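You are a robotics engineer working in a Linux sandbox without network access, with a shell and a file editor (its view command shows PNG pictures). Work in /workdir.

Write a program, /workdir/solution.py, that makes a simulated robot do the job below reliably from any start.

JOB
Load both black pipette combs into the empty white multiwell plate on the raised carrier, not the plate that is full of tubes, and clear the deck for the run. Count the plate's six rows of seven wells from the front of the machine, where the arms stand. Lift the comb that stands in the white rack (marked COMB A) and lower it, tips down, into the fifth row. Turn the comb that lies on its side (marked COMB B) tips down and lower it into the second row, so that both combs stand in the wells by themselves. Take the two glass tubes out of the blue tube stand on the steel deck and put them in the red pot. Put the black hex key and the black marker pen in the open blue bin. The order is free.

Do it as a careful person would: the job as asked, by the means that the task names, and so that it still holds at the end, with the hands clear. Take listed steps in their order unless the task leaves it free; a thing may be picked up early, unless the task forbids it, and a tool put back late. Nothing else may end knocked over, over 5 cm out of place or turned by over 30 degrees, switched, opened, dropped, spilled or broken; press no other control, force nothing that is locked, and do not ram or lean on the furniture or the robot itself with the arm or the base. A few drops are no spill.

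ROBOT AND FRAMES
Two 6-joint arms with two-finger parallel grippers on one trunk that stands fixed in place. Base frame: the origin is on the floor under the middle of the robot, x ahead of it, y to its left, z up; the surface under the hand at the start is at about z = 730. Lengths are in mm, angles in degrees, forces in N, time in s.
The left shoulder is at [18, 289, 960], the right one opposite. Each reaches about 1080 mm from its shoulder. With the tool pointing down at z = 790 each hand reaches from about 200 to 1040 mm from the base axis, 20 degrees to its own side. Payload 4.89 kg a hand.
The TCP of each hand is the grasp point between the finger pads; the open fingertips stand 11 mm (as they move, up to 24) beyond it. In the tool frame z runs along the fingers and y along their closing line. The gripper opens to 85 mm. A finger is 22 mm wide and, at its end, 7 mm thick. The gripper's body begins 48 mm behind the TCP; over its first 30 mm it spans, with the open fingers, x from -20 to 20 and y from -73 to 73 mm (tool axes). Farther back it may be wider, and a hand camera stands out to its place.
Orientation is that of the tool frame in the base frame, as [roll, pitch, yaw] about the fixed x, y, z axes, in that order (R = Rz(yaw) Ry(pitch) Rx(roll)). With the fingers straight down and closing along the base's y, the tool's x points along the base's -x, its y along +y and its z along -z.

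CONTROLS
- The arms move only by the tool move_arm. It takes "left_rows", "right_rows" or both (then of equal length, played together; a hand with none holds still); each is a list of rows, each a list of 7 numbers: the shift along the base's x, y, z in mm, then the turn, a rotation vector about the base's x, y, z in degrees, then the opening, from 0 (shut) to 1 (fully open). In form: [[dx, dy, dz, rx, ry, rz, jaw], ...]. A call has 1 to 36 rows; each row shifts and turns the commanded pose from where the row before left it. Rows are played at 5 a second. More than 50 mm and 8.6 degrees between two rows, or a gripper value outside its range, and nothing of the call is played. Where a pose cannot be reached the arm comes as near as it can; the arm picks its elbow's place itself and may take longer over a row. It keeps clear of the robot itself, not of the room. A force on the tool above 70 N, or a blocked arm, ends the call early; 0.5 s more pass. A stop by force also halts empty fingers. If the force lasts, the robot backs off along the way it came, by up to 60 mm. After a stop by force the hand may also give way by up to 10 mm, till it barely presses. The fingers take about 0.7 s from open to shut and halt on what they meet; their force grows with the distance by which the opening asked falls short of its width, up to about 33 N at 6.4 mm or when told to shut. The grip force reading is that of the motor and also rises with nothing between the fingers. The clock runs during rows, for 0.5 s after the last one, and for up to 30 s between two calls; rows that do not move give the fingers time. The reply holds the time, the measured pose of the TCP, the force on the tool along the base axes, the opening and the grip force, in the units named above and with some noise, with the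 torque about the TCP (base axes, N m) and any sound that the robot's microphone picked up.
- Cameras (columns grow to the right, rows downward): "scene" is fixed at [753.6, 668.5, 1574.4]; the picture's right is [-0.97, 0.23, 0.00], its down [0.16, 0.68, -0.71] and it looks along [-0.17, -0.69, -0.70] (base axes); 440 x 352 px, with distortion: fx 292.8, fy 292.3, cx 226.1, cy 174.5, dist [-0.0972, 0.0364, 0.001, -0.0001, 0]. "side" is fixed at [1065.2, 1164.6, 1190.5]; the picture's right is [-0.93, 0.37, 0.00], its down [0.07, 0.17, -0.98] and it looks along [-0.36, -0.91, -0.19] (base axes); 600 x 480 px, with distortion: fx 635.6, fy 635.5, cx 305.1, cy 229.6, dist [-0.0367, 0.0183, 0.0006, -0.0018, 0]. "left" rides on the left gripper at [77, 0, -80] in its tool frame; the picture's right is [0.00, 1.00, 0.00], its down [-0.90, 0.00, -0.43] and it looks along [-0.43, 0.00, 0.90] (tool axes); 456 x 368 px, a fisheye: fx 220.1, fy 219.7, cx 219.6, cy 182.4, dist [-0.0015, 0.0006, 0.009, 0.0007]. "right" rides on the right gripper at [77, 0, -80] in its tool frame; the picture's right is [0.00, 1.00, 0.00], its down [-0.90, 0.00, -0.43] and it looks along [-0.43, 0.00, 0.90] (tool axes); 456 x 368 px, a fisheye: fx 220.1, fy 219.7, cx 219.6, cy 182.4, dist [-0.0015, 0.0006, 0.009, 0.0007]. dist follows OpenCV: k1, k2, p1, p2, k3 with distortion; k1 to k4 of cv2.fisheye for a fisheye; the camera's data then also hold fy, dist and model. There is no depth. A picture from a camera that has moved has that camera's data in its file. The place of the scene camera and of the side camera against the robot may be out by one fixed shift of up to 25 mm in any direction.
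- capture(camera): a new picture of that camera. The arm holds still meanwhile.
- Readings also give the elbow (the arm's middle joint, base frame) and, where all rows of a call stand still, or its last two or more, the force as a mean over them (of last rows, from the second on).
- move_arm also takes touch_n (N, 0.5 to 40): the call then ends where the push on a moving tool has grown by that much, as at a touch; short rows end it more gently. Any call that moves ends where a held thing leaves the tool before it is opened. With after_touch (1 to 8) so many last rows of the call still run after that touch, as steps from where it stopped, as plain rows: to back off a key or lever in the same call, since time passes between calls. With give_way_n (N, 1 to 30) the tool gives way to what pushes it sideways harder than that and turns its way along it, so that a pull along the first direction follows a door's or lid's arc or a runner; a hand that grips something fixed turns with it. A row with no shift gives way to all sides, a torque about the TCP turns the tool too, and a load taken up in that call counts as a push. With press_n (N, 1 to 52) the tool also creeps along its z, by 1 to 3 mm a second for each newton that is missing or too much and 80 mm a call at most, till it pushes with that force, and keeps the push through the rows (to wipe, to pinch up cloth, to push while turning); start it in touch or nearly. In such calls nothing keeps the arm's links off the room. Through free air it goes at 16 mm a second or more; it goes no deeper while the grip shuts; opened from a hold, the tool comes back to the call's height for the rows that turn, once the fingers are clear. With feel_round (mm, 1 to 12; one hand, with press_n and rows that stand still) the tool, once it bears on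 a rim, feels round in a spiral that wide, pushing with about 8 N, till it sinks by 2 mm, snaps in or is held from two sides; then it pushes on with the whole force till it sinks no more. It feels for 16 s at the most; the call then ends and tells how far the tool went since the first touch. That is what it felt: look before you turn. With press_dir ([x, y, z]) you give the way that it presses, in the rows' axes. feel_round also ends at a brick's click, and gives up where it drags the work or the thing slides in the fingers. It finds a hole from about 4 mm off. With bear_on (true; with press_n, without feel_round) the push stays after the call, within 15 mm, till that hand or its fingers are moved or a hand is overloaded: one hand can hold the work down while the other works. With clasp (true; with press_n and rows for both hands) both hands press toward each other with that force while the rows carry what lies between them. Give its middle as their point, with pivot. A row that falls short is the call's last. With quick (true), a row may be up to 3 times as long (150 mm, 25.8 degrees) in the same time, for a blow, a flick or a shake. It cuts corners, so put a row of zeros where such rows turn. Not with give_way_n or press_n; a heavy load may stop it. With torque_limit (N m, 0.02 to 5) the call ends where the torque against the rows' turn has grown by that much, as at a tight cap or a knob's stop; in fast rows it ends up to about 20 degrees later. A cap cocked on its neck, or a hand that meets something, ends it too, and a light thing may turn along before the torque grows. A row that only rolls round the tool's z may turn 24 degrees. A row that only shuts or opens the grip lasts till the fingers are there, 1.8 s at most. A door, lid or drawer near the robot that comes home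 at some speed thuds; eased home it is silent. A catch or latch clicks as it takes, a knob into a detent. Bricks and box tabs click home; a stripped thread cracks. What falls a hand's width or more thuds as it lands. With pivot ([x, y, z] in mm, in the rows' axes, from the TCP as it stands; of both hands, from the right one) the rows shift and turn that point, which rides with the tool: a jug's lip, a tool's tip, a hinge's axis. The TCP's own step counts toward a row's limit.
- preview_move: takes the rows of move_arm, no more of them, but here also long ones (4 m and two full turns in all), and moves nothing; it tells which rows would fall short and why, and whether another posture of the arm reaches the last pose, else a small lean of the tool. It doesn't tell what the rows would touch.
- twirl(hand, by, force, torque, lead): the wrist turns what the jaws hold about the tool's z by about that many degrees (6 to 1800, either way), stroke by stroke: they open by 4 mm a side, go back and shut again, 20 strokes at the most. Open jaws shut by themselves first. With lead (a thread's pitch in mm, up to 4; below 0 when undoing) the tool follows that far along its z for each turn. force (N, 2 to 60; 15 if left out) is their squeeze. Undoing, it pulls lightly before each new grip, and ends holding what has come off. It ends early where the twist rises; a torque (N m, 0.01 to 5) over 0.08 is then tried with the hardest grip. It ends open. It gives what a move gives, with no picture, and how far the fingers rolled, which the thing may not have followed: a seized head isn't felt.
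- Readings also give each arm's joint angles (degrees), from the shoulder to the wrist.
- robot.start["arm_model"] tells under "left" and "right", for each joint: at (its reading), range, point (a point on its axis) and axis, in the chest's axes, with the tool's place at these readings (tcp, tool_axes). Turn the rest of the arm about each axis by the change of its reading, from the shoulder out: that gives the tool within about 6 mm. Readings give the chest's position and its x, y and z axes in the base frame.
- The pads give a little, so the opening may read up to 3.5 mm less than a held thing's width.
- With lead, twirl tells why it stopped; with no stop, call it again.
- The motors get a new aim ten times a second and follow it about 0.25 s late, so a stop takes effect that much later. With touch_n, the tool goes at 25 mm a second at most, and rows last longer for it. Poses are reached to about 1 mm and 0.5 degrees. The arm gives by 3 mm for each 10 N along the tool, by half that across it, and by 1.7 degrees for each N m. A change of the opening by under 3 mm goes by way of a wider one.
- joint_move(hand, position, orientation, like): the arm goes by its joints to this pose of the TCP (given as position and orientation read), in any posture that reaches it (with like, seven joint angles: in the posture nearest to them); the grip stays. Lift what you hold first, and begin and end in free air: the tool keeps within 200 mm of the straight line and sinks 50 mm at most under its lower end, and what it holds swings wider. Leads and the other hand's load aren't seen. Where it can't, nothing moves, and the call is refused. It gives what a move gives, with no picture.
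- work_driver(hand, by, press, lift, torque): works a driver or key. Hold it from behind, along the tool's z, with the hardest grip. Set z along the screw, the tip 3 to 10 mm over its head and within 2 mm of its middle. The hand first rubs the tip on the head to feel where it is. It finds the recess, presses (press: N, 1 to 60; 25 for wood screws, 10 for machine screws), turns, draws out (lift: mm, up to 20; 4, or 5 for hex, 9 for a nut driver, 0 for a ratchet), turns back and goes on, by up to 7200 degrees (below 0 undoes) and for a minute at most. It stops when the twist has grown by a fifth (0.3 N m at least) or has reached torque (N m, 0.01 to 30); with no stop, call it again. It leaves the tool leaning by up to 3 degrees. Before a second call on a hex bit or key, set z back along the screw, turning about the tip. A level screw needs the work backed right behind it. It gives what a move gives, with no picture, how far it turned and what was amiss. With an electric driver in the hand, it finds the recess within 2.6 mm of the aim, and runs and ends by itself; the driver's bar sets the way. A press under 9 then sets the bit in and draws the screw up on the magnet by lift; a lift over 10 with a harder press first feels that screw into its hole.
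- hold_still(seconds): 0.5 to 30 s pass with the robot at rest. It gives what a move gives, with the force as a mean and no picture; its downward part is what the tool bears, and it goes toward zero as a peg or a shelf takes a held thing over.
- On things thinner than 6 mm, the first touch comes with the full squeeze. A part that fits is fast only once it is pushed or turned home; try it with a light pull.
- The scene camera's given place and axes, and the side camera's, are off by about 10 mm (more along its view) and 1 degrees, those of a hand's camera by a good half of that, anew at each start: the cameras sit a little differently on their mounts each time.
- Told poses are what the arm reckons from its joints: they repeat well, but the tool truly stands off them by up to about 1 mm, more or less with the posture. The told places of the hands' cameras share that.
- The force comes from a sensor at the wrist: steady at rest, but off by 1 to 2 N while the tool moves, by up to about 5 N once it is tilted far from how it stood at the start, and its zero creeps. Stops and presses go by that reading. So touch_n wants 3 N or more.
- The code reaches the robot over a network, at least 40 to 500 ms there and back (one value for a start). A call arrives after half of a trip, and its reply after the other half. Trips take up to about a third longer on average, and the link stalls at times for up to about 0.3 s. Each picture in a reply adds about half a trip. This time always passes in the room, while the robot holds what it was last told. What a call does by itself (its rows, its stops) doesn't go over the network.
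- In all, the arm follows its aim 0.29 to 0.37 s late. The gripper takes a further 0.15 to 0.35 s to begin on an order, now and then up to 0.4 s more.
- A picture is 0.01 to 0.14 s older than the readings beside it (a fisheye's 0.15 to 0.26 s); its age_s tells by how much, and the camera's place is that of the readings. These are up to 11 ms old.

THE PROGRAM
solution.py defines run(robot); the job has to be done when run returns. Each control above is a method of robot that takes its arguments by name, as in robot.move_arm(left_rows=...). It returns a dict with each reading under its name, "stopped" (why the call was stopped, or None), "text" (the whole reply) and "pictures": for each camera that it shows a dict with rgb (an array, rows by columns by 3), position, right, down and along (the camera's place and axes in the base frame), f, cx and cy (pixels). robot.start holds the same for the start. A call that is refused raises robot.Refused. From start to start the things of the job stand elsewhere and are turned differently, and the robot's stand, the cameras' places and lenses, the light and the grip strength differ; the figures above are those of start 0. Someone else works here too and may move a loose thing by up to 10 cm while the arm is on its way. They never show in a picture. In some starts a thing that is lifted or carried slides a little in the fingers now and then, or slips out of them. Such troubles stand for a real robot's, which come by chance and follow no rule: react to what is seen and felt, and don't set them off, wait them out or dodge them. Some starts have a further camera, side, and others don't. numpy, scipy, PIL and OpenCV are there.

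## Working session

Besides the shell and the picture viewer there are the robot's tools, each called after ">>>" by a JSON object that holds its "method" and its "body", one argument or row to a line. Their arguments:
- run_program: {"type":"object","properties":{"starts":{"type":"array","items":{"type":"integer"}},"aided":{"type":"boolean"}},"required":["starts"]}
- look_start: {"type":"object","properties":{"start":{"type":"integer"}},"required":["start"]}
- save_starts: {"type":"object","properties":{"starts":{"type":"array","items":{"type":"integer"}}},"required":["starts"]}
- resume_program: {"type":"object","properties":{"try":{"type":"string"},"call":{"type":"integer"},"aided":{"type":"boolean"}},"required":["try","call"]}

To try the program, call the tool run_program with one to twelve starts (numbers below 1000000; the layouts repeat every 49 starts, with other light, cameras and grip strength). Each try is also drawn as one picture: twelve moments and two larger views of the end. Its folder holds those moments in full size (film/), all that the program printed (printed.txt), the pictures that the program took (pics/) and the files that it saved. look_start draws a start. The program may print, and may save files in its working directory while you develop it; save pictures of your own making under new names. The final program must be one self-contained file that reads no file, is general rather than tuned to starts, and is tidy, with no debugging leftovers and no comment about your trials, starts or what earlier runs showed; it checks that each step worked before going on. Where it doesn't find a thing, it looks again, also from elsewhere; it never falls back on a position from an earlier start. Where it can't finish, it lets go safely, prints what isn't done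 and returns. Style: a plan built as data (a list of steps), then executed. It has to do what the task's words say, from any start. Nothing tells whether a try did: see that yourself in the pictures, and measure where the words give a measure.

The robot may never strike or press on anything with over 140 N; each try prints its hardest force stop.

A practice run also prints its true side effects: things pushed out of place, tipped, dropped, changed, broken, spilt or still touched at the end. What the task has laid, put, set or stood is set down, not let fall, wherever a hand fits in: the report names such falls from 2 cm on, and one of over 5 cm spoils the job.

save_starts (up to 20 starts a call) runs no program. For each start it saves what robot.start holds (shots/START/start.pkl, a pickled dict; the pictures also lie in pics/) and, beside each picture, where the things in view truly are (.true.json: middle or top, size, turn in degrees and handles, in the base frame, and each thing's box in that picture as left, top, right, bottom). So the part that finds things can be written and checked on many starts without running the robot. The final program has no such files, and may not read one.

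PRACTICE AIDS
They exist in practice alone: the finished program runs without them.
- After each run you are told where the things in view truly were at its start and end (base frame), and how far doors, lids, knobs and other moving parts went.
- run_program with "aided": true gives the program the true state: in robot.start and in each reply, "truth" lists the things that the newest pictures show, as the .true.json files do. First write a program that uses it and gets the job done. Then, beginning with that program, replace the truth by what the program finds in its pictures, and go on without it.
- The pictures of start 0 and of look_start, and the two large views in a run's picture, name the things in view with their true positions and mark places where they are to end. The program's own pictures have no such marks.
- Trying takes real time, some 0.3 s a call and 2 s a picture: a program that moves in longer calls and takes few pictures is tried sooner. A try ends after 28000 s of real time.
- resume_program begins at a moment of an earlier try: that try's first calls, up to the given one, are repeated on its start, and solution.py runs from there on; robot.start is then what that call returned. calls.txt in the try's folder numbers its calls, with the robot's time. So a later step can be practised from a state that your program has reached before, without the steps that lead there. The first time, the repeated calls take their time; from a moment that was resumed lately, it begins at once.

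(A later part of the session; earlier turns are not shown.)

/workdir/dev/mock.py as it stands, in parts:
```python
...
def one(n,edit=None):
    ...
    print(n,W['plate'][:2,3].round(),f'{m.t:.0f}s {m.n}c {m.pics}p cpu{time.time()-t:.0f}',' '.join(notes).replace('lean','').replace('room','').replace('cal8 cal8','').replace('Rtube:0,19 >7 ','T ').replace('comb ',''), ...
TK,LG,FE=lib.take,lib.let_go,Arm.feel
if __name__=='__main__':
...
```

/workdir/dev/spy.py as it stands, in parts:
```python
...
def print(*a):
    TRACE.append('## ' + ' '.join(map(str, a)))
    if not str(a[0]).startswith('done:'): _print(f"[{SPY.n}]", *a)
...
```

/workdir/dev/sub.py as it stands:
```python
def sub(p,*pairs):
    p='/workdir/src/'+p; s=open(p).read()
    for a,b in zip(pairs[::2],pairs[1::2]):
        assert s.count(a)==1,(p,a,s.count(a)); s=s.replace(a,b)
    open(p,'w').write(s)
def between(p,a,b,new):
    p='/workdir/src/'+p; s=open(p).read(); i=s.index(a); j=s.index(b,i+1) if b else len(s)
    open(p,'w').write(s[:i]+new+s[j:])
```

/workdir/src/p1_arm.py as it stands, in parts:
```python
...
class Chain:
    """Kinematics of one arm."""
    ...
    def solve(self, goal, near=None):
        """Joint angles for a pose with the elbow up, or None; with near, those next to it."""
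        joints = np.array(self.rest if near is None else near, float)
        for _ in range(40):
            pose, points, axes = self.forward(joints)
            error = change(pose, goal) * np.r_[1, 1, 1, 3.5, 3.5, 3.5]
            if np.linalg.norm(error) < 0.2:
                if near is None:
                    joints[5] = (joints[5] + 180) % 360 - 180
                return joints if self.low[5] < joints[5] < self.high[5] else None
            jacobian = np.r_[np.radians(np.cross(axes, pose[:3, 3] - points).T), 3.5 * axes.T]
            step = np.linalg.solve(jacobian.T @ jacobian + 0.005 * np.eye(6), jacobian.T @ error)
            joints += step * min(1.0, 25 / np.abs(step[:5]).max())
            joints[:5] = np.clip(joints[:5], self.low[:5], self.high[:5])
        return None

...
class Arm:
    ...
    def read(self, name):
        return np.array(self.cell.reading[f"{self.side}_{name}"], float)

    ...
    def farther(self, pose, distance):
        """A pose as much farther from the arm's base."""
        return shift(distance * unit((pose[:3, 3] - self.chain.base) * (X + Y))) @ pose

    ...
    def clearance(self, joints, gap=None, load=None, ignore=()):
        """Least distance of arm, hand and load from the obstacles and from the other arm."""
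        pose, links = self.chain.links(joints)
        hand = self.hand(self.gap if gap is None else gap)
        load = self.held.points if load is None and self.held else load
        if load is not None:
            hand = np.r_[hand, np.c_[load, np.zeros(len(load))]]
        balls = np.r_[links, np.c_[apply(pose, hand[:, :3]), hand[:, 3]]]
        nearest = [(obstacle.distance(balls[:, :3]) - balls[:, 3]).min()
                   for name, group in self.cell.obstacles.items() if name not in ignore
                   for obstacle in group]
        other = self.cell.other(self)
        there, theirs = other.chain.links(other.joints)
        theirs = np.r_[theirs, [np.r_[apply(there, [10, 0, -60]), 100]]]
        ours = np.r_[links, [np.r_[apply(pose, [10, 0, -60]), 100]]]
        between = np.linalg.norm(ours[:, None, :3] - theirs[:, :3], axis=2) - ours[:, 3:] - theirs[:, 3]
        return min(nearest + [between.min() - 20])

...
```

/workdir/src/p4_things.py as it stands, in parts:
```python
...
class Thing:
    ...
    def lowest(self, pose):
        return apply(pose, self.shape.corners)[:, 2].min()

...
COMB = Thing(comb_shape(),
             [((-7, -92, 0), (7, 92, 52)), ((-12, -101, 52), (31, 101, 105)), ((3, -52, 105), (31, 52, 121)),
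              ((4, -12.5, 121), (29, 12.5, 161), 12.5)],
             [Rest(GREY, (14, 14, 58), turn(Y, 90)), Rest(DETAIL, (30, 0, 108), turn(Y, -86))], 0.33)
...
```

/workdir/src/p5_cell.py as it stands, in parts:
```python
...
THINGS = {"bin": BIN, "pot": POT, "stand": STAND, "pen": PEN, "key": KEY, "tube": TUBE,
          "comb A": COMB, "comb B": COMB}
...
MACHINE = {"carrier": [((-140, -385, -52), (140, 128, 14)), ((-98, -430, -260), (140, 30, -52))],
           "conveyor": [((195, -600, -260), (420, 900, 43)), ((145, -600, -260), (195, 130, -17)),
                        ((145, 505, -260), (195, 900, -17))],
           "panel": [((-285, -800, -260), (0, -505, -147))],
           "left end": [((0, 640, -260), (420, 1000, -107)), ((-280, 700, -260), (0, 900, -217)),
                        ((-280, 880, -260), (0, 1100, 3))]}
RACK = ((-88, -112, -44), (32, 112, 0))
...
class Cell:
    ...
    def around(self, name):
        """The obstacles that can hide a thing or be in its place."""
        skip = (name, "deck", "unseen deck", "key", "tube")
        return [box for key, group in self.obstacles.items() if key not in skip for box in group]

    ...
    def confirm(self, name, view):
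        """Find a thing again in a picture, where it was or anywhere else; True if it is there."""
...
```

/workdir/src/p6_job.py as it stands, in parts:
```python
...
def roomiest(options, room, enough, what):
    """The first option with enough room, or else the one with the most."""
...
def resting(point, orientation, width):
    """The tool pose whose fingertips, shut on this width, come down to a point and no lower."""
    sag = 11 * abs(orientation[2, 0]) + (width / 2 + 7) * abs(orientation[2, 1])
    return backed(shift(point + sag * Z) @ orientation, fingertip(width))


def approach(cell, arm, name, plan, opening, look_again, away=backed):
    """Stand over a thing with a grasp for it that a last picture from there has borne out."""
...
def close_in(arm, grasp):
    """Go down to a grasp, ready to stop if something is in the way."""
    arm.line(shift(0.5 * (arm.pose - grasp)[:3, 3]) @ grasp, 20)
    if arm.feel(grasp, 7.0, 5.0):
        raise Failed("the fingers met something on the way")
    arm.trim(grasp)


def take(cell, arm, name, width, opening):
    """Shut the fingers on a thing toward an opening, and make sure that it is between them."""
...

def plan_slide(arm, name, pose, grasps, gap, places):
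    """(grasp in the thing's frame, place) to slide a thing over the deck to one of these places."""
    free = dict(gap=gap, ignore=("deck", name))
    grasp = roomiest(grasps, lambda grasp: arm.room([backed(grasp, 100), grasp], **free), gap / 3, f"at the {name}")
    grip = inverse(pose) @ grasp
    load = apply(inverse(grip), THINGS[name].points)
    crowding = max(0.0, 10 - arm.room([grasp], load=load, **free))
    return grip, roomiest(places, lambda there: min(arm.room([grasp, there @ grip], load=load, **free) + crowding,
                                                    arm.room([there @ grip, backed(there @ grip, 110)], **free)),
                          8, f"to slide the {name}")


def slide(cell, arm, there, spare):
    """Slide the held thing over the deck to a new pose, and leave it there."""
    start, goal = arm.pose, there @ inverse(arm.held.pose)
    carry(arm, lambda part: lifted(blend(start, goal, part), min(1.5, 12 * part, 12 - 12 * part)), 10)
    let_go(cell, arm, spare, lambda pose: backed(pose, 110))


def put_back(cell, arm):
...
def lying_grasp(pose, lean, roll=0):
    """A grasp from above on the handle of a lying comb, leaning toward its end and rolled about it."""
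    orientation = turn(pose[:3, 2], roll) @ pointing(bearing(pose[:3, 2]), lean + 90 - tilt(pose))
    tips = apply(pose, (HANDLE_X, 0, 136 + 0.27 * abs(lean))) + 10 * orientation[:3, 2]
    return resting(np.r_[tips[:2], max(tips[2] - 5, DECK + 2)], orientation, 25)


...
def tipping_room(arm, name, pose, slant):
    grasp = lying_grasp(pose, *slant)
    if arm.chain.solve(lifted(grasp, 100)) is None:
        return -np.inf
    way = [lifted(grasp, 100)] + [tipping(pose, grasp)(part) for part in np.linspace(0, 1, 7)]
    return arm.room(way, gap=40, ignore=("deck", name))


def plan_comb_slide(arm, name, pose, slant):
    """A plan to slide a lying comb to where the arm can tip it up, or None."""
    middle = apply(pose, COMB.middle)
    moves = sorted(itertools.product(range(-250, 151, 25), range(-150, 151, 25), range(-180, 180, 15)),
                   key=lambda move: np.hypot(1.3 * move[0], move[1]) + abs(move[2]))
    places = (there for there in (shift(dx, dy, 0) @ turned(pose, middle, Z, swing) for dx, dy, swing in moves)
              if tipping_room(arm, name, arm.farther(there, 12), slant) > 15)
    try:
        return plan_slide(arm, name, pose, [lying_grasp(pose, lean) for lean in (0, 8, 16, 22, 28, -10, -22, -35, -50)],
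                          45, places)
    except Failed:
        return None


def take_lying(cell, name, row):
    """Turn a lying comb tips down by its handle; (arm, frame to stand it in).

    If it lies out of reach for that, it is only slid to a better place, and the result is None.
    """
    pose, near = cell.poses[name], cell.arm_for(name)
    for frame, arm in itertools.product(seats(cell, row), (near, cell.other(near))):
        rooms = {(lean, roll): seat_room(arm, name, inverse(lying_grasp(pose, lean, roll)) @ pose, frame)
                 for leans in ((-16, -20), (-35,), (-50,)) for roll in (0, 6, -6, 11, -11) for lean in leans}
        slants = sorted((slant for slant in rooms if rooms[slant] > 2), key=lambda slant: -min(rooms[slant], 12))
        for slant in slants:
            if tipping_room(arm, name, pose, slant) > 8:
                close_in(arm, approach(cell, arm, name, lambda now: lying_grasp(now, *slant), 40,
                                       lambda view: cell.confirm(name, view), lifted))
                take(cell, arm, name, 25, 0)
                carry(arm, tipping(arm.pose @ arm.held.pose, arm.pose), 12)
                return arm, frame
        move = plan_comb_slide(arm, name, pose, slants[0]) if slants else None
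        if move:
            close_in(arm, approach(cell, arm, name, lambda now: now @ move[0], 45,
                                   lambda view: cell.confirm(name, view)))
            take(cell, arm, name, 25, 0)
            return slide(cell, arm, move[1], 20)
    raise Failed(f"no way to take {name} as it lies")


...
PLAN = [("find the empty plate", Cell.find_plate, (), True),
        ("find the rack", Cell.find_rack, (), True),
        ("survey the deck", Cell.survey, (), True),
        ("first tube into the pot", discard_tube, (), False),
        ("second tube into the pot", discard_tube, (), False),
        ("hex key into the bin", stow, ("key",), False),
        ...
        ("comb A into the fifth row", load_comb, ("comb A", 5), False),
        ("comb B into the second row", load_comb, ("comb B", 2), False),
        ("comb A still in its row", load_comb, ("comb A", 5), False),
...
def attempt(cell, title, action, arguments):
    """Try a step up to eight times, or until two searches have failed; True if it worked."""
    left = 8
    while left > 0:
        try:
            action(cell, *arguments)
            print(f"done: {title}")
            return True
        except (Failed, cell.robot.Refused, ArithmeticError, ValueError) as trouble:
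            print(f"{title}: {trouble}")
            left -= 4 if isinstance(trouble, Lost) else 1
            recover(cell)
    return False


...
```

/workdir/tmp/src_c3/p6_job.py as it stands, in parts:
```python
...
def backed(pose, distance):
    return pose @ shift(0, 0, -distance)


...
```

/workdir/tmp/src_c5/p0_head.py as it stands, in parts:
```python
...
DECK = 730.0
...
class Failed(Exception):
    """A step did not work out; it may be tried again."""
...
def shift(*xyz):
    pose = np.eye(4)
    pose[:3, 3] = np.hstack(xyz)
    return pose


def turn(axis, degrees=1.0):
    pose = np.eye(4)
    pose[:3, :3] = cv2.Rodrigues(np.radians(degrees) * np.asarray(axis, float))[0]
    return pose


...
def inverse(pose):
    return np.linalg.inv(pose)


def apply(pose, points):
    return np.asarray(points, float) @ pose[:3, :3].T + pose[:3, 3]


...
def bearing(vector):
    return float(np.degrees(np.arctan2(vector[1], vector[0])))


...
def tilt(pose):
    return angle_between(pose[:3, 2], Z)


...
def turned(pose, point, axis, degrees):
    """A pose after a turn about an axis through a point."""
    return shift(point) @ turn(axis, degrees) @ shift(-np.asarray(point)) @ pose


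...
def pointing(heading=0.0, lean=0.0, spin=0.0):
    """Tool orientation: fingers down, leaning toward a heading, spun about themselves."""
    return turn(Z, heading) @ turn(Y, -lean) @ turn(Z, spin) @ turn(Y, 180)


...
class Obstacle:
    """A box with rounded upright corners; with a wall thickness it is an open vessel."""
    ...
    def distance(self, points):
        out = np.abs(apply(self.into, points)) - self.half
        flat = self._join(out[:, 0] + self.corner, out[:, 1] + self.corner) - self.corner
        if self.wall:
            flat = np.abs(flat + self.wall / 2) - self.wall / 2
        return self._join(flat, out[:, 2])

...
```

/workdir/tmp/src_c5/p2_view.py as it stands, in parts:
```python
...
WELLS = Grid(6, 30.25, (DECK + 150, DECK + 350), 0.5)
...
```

```bash
cd /workdir && cat dev/m4.py; python3 - <<'E'
exec(open('dev/sub.py').read())
sub('p1_arm.py',
'''        """Least distance of arm, hand and load from the obstacles and from the other arm."""''',
'''        """Least distance of arm, hand and load from the obstacles and from the other arm.

        To ignore the deck lets only the fingers and the load touch it.
        """''',
'''                   for obstacle in group]
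''','''                   for obstacle in group] + [(balls[:, 2] - balls[:, 3] - DECK)[balls[:, 3] > 0].min()]
''')
sub('p5_cell.py',
'''           "conveyor": [((195, -600, -260), (420, 900, 43)), ((145, -600, -260), (195, 130, -17)),
                        ((145, 505, -260), (195, 900, -17))],''',
'''           "conveyor": [((195, -600, -70), (420, 900, 43)), ((145, -600, -260), (195, 130, -17)),
                        ((145, 505, -260), (195, 900, -17))],
           "under the conveyor": [((195, -600, -260), (420, 900, -70))],''',
'''skip = (name, "deck", "unseen deck", "key", "tube")''','''skip = (name, "deck", "unseen deck", "under the conveyor", "key", "tube")''')
between('p6_job.py','def plan_slide(','def slide(','''def plan_slide(arm, name, pose, grasps, gap, places):
    """(grasp in the thing's frame, place) to slide a thing over the deck to one of these places.

    Where hand or thing are hemmed in at the start, they need only get no closer to anything.
    """
    free = dict(gap=gap, ignore=("deck", name))
    grasp = roomiest(grasps, lambda grasp: arm.room([backed(grasp, 100), grasp], **free), gap / 3, f"at the {name}")
    grip = inverse(pose) @ grasp
    load = apply(inverse(grip), THINGS[name].points)
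    cramped, crowded = (max(0.0, 10 - arm.room([grasp], load=points, **free)) for points in (None, load))

    def room(there):
        way = [grasp, there @ grip]
        return min(arm.room(way + [backed(way[1], 110)], **free) + cramped, arm.room(way, load=load, **free) + crowded)

    return grip, roomiest(places, lambda there: room(there) - 6, 2, f"to slide the {name}")


''')
between('p6_job.py','def plan_comb_slide','def take_lying','''def glass_grasps(pose):
    """Grasps on one tube of a lying comb, for when its handle is out of reach."""
    for lean, y, spin in itertools.product((0, 12, 24, 36, 48, 60, -15, -30), sorted(WELLS.holes[:7, 1], key=abs), (0, 180)):
        orientation = pointing(bearing(pose[:3, 2]), lean + 90 - tilt(pose), spin)
        tips = apply(pose, (0, y, 39 if lean >= 0 else 33)) + 9 * orientation[:3, 2]
        yield resting(np.r_[tips[:2], max(tips[2] - 4, DECK + 2)], orientation, 14.6)


def slide_comb(cell, arm, name, slant):
    """Slide a lying comb to where the arm can tip it up, or at least take its handle; True if there is a way."""
    pose = cell.poses[name]
    moves = sorted(itertools.product(range(-350, 151, 25), range(-150, 201, 25), range(-180, 180, 15)),
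                   key=lambda move: np.hypot(1.3 * move[0], move[1]) + abs(move[2]))
    places = [shift(dx, dy, 0) @ turned(pose, apply(pose, COMB.middle), Z, swing) for dx, dy, swing in moves]

    def can_tip(there):
        return tipping_room(arm, name, arm.farther(there, 12), slant) > 15

    def can_take(there):
        grasp = lying_grasp(there, 0)
        return arm.room([backed(grasp, 100), grasp], gap=45, ignore=("deck", name)) > 20

    handle_grasps = [lying_grasp(pose, lean) for lean in (0, 8, 16, 22, 28, -10, -22, -35, -50)]
    for grasps, width, gap, opening, suits in ((handle_grasps, 25, 45, 0, can_tip),
                                               (glass_grasps(pose), 14.6, 21.5, 10, can_take)):
        try:
            grip, there = plan_slide(arm, name, pose, grasps, gap, filter(suits, places))
        except Failed:
            continue
        close_in(arm, approach(cell, arm, name, lambda now: now @ grip, gap, lambda view: cell.confirm(name, view)))
        take(cell, arm, name, width, opening)
        slide(cell, arm, there, gap - width)
        return True
    return False


''')
between('p6_job.py','        move = plan_comb_slide','    raise Failed(f"no way to take','''        if slants and slide_comb(cell, arm, name, slants[0]):
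            return None
''')
E
./mk.sh
```

```text
from mock import *
def free(W,th,p):
    obs=[Obstacle(W['rack'],*RACK)]+[Obstacle(W['plate'],*b) for bs in MACHINE.values() for b in bs]
    for n in('bin','pot','stand'): obs+=[Obstacle(W[n],*b) for b in THINGS[n].bulk]
    return min(o.distance(apply(p,th.points)).min() for o in obs)>3
mode=sys.argv[1]
for seed in map(int,sys.argv[2:]):
    rng=np.random.default_rng(seed)
    def edit(W):
        for _ in range(999):
            yaw=rng.uniform(-180,180)
            if mode=='T':
                c=W['stand'][:2,3]+rng.uniform(-130,130,2); p=shift(c,738)@turn(Z,yaw)@turn(Y,86)@shift(0,0,-46)
                if free(W,TUBE,p): W['lying']=p; W['tubes'].pop(); print('tube',c.round(),round(yaw),end=' '); return
                continue
            name='comb '+mode; k=rng.integers(2); r=COMB.rests[k]
            if mode=='A': yaw=rng.choice([0,180])+rng.normal()*25
            else: yaw=25+rng.choice([0,180])+rng.normal()*25
            c=(W['rack'][:2,3]+[-30,0]+rng.uniform(-220,220,2)*[1,.5]) if mode=='A' else W['comb B'][:2,3]+[0,40]+rng.uniform(-100,100,2)
            p=turn(Z,yaw)@r.attitude; p=shift(c-apply(p,COMB.middle)[:2],DECK-COMB.lowest(p))@p
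            if free(W,COMB,p) and (mode=='B' or np.linalg.norm(c-apply(W['comb B'],COMB.middle)[:2])>230):
                W[name]=p; print(name,'down' if k else 'up',c.round(),round(bearing(p[:3,2])),end=' '); return
    lib.PLAN[:]=[s for s in PLAN0 if s[3] or (mode=='T' and 'tube' in s[0]) or (mode!='T' and 'comb' in s[0])] if 'PLAN0' in globals() or not globals().update(PLAN0=list(lib.PLAN)) else None
    one(seed%49,edit)
1950 solution.py
```

```bash
cd /workdir && python3 - <<'E'
exec(open('dev/sub.py').read())
sub('p1_arm.py',
'''        joints = np.array(self.rest if near is None else near, float)
        for _ in range(40):''','''        joints, stalls, least = np.array(self.rest if near is None else near, float), 0, np.inf
        while stalls < 4:''',
'''            if np.linalg.norm(error) < 0.2:
''','''            miss = np.linalg.norm(error)
            stalls, least = stalls + (miss > 0.98 * least), min(least, miss)
            if miss < 0.2:
''')
sub('p6_job.py',
'''    handle_grasps = [lying_grasp(pose, lean) for lean in (0, 8, 16, 22, 28, -10, -22, -35, -50)]
    for grasps, width, gap, opening, suits in ((handle_grasps, 25, 45, 0, can_tip),
                                               (glass_grasps(pose), 14.6, 21.5, 10, can_take)):
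''','''    ways = [([lying_grasp(pose, lean) for lean in (0, 8, 16, 22, 28, -10, -22, -35, -50)], 25, 45, 0, can_tip),
            ([] if can_take(pose) else glass_grasps(pose), 14.6, 21.5, 10, can_take)]
    for grasps, width, gap, opening, suits in ways:
''')
E
cat > tmp/ik.py <<'E'
import sys; sys.path.insert(0,'dev')
from lib import *
st=pickle.load(open('shots/0/start.pkl','rb')); ch=Chain(st,'left')
g={}; exec(open('tmp/src_c5/p0_head.py').read()+open('tmp/src_c5/p1_arm.py').read(),g); old=g['Chain'](st,'left'); old.low[2]=15
r=np.random.default_rng(0); P=[shift(r.uniform(300,1100),r.uniform(-300,600),r.uniform(750,1250))@pointing(r.uniform(-180,180),r.uniform(0,80),r.uniform(-180,180)) for _ in range(1500)]
t=time.time(); a=[old.solve(p) is not None for p in P]; t1=time.time(); b=[ch.solve(p) is not None for p in P]; t2=time.time()
a,b=np.array(a),np.array(b); print(a.sum(),b.sum(),(a&~b).sum(),(b&~a).sum(),t1-t,t2-t1)
E
python3 tmp/ik.py
cat > dev/m5.py <<'E'
from mock import *
def free(W,th,p):
    obs=[Obstacle(W['rack'],*RACK)]+[Obstacle(W['plate'],*b) for n,bs in MACHINE.items() for b in bs if n!='under the conveyor']
    for n in('bin','pot','stand'): obs+=[Obstacle(W[n],*b) for b in THINGS[n].bulk]
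    return min(o.distance(apply(p,th.points)).min() for o in obs)>1
PLAN0=list(lib.PLAN); mode=sys.argv[1]
for seed in map(int,sys.argv[2:]):
    rng=np.random.default_rng(seed)
    def edit(W):
        for _ in range(999):
            name='comb '+mode; k=int(rng.random()<.25); r=COMB.rests[k]
            yaw=(rng.normal()*25+(25 if mode=='B' else 0)+180*k) if rng.random()<.6 else rng.uniform(-180,180)
            c=W['plate'][:2,3]+([rng.uniform(-150,200),rng.uniform(150,420)] if mode=='B' else [rng.uniform(-350,120),rng.uniform(100,600)])
            p=turn(Z,yaw)@r.attitude; p=shift(c-apply(p,COMB.middle)[:2],DECK-COMB.lowest(p))@p
            if free(W,COMB,p) and (mode=='B' or np.linalg.norm(c-apply(W['comb B'],COMB.middle)[:2])>200):
                W[name]=p; print(seed,name,'down' if k else 'up',c.round(),round(bearing(p[:3,2])),end=' | '); return
    lib.PLAN[:]=[s for s in PLAN0 if s[3] or 'into' in s[0] and 'comb' in s[0]]
    one(seed%49,edit)
E
sed -i 's/left = 8/left = 8/' src/p6_job.py; sed -i 's/^TK,LG,FE=/_att=lib.attempt\ndef _once(c,t,a,g):\n    try: a(c,*g); return True\n    except Failed as e: lib.print(t,e); return False\nlib.attempt=_once\nTK,LG,FE=/' dev/mock.py
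(timeout 500 python3 dev/m5.py B $(seq 0 2 60) > tmp/m_even.txt 2>&1 &) ; timeout 500 python3 dev/m5.py B $(seq 1 2 61) > tmp/m_odd.txt 2>&1; cat tmp/m_even.txt tmp/m_odd.txt | sort -n | sed 's/RA:[^L]*f0 //; s/[0-9]*s [0-9]*c [0-9]*p//; s/comb B into the second row//' | cut -c1-210
```

```text
800 800 0 0 5.167372465133667 1.8048276901245117
0 comb B up [921. 219.] 83 | 0 [ 881. -183.]  cpu18  LB:0,48 >75 [821. 144.]38 LB:16,74 >25 [ 845. -183.]f0 []
1 comb B up [1013.   51.] -128 | 1 [ 831. -183.]  cpu10  [' no way to take comb B as it lies']
2 comb B up [663. 129.] 15 | 2 [ 781. -183.]  cpu10  LB:16,73 >25 [ 845. -183.]f0 []
3 comb B down [934. -58.] 35 | 3 [ 881. -233.]  cpu11  [' no way to take comb B as it lies']
4 comb B up [759. 131.] 67 | 4 [ 881. -183.]  cpu11  LB:22,17 >59 [759. 106.]37 LB:16,57 >25 [ 845. -183.]f0 []
5 comb B up [831. -18.] 6 | 5 [ 881. -183.]  cpu34  RB:24,22 >26 [631.   7.]21 LB:16,46 >25 [ 845. -183.]f0 []
6 comb B up [762. 284.] -39 | 6 [ 781. -133.]  cpu10  LB:16,52 >25 [ 845. -183.]f0 []
7 comb B up [709.  48.] 99 | 7 [ 781. -183.]  cpu13  LB:0,75 >54 [809.  48.]9 LB:16,66 >25 [ 845. -183.]f0 []
8 comb B up [957. 152.] -65 | 8 [ 831. -233.]  cpu16  LB:0,46 >53 [957. 227.]-80 LB:0,40 >61 [857. 227.]-110 LB:16,61 >25 [ 845. -183.]f0 []
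9 comb B up [953. 210.] -16 | 9 [ 831. -133.]  cpu13  LB:0,38 >92 [928. 160.]-16 LB:0,20 >75 [853. 210.]-16 LB:16,37 >25 [ 845. -183.]f0 []
10 comb B up [783. 155.] 5 | 10 [ 881. -133.]  cpu9  LB:16,74 >25 [ 845. -183.]f0 []
11 comb B down [691.   7.] 56 | 11 [ 831. -183.]  cpu12  LB:6,51 >88 [741.  57.]26 LB:12,90 >43 [ 825. -183.]f-180 []
12 comb B up [743. 111.] -112 | 12 [ 831. -133.]  cpu14  LB:8,34 >56 [793.  61.]-7 LB:16,43 >25 [ 845. -183.]f0 []
13 comb B up [722. -12.] 112 | 13 [ 781. -183.]  cpu148  LB:30,39 >55 [872.  88.]112 LB:0,75 >75 [847.  88.]22 LB:16,47 >25 [ 845. -183.]f0 []
14 comb B up [1032.  140.] -14 | 14 [ 881. -183.]  cpu16  LB:12,33 >50 [882. 190.]-14 LB:0,65 >75 [807. 165.]-59 LB:16,48 >25 [ 845. -183.]f0 []
15 comb B up [696. 171.] -56 | 15 [ 831. -133.]  cpu9  LB:16,9 >25 [ 845. -183.]f0 []
16 comb B up [802. 135.] 51 | 16 [ 831. -183.]  cpu9  LB:21,58 >37 [ 845. -183.]f0 []
17 comb B up [859.  25.] 12 | 17 [ 881. -183.]  cpu10  LB:8,26 >76 [784.  75.]27 LB:16,74 >25 [ 845. -183.]f0 []
18 comb B up [847.   0.] 28 | 18 [ 831. -183.]  cpu12  LB:0,28 >52 [872.  25.]28 LB:0,47 >75 [847. 100.]28 LB:16,53 >25 [ 845. -183.]f0 []
19 comb B up [652.  51.] -81 | 19 [ 781. -183.]  cpu17  LB:22,14 >31 [752. 101.]-21 LB:16,51 >25 [ 845. -183.]f0 []
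20 comb B up [864.  27.] 60 | 20 [ 831. -233.]  cpu12  LB:0,67 >75 [839. 127.]30 LB:16,64 >25 [ 845. -183.]f0 []
21 comb B up [712. 137.] 76 | 21 [ 831. -183.]  cpu11  LB:22,15 >59 [762. 112.]31 LB:16,61 >25 [ 845. -183.]f0 []
22 comb B up [959. 141.] -8 | 22 [ 881. -133.]  cpu13  LB:22,25 >59 [834. 141.]37 LB:16,74 >25 [ 845. -183.]f0 []
23 comb B up [981.  94.] 40 | 23 [ 881. -183.]  cpu10  LB:0,92 >61 [906. 144.]55 LB:23,22 >37 [ 845. -183.]f0 []
24 comb B up [808. 169.] -4 | 24 [ 781. -133.]  cpu10  LB:0,36 >75 [858. 119.]-4 LB:16,27 >25 [ 845. -183.]f0 []
25 comb B down [809. -82.] 12 | 25 [ 831. -233.]  cpu60  RB:28,24 >25 [659.  93.]102 LB:4,31 >45 [659.  93.]87 LB:12,36 >43 [ 825. -183.]f-180 []
26 comb B up [930. 187.] 54 | 26 [ 831. -183.]  cpu12  LB:28,13 >46 [880. 162.]39 LB:16,34 >25 [ 845. -183.]f0 []
27 comb B up [844. 168.] 49 | 27 [ 881. -233.]  cpu9  LB:19,76 >26 [ 845. -183.]f0 []
28 comb B up [692. -69.] 96 | 28 [ 831. -233.]  cpu50  RB:35,9 >21 [ 592. -119.]111 RB:16,35 >25 [ 845. -183.]f-0 []
29 comb B down [773.   2.] 21 | 29 [ 831. -183.]  cpu13  LB:6,28 >58 [798.  52.]6 LB:12,60 >43 [ 825. -183.]f-180 []
30 comb B down [838. 128.] 1 | 30 [ 781. -233.]  cpu12  LB:12,29 >89 [888. 178.]31 LB:12,32 >43 [ 825. -183.]f-180 []
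31 comb B up [846. 200.] 40 | 31 [ 831. -133.]  cpu10  LB:16,20 >25 [ 845. -183.]f0 []
32 comb B down [844. 152.] 24 | 32 [ 881. -183.]  cpu9  LB:13,82 >44 [ 825. -183.]f-180 []
33 comb B up [720. 126.] 40 | 33 [ 781. -183.]  cpu10  LB:20,72 >37 [ 845. -183.]f0 []
34 comb B down [958.  98.] 87 | 34 [ 881. -183.]  cpu15  LB:4,38 >38 [908.  98.]87 LB:4,90 >90 [833. 148.]42 LB:12,90 >43 [ 825. -183.]f-180 []
35 comb B down [997. 236.] 24 | 35 [ 831. -133.]  cpu15  LB:4,12 >76 [947. 186.]39 LB:4,25 >82 [922. 161.]84 LB:47,15 >97 [644. 340.]f0 RB:45,23 >46 [ 845. -183.]f0 []
36 comb B down [822. 151.] 18 | 36 [ 831. -183.]  cpu9  LB:12,38 >43 [ 825. -183.]f-180 []
37 comb B up [927. 103.] -155 | 37 [ 831. -133.]  cpu24  LB:0,28 >75 [852. 153.]-110 LB:16,26 >25 [ 845. -183.]f0 []
38 comb B up [953. 219.] 44 | 38 [ 881. -183.]  cpu13  LB:16,26 >70 [828. 144.]44 LB:16,74 >25 [ 845. -183.]f0 []
39 comb B up [738.  73.] 30 | 39 [ 781. -233.]  cpu11  LB:16,64 >25 [ 845. -183.]f0 []
40 comb B up [701. 103.] 159 | 40 [ 831. -233.]  cpu14  LB:0,72 >92 [776. 128.]144 LB:0,21 >63 [776. 128.]24 LB:16,73 >25 [ 845. -183.]f0 []
41 comb B up [920. 196.] -135 | 41 [ 781. -183.]  cpu20  LB:10,21 >69 [920. 171.]-105 LB:16,40 >25 [ 845. -183.]f0 []
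42 comb B up [775.  89.] 103 | 42 [ 881. -183.]  cpu10  LB:0,61 >75 [775.  89.]28 LB:16,74 >25 [ 845. -183.]f0 []
43 comb B up [974. 176.] 10 | 43 [ 831. -133.]  cpu16  LB:0,22 >92 [924. 126.]10 LB:0,21 >75 [874. 151.]40 LB:16,42 >25 [ 845. -183.]f0 []
44 comb B up [918. 133.] 0 | 44 [ 831. -183.]  cpu12  LB:22,15 >59 [868. 183.]30 LB:16,32 >25 [ 845. -183.]f0 []
46 comb B up [948. 219.] 18 | 46 [ 881. -183.]  cpu21  LB:16,28 >70 [798. 119.]33 LB:16,74 >25 [ 845. -183.]f0 []
48 comb B up [924.  93.] 30 | 48 [ 831. -233.]  cpu12  LB:22,18 >59 [849. 143.]30 LB:16,53 >25 [ 845. -183.]f0 []
50 comb B up [821.  39.] 44 | 1 [ 831. -183.]  cpu12  LB:0,74 >75 [846. 114.]29 LB:16,55 >25 [ 845. -183.]f0 []
52 comb B up [733.  66.] 23 | 3 [ 881. -233.]  cpu9  LB:19,37 >26 [ 845. -183.]f0 []
54 comb B down [933. -10.] 56 | 5 [ 881. -183.]  cpu12  [' no way to take comb B as it lies']
56 comb B up [884. 114.] 70 | 7 [ 781. -183.]  cpu16  LB:28,12 >46 [884. 164.]40 LB:16,31 >25 [ 845. -183.]f0 []
58 comb B down [865. 267.] 28 | 9 [ 831. -133.]  cpu12  LB:4,37 >90 [890. 167.]73 LB:47,14 >97 [644. 340.]f0 RB:45,59 >46 [ 845. -183.]f0 []
60 comb B up [1027.  200.] 45 | 11 [ 831. -183.]  cpu15  LB:0,25 >82 [952. 175.]45 LB:0,21 >75 [877. 175.]45 LB:16,24 >25 [ 845. -183.]f0 []
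```

```bash
cd /workdir && ls && wc -l src/*.py solution.py && cat mk.sh && ls dev runs | head -120
```

```text
__pycache__
dev
mk.sh
pics
runs
shots
solution.py
src
start0
tmp
   140 src/p0_head.py
   311 src/p1_arm.py
   218 src/p2_view.py
   196 src/p3_shape.py
   172 src/p4_things.py
   243 src/p5_cell.py
   672 src/p6_job.py
  1950 solution.py
  3902 total
#!/bin/bash
cd /workdir; cat src/p[0-9]_*.py "$@" > solution.py; python3 -m py_compile solution.py && wc -l solution.py
dev:
a1.py
a2.py
a3.py
a4.py
a5.py
a6.py
a7.py
a8.py
a9.py
b1.py
base.py
c1.py
c10.py
c11.py
c2.py
c3.py
c4.py
c5.py
c6.py
c7.py
c8.py
c9.py
collect.py
d1.py
d2.py
d3.py
e1.py
e2.py
e3.py
e4.py
e5.py
fp.py
fp2.py
heldset.py
heldtest.py
kin.py
lib.py
m2.py
m3.py
m4.py
m5.py
meas.py
mock.py
resume.py
skip.py
spy.py
sub.py
t1.py
t2.py
t3.py
t4.py
tab.py
tr.sh
truth.py
up.py
vis.py

runs:
004_start0
005_start0
006_start0
007_start2
008_start0
008_start14
009_start0
009_start3
010_start0
011_start0
012_start0
012_start5
013_start1
013_start2
013_start4
013_start6
013_start7
013_start8
014_start4
015_start4
016_start4
017_start4
018_start1
018_start2
018_start5
018_start7
019_start4
020_start4
021_start4
022_start4
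023_start4
024_start52
024_start57
024_start59
024_start63
```

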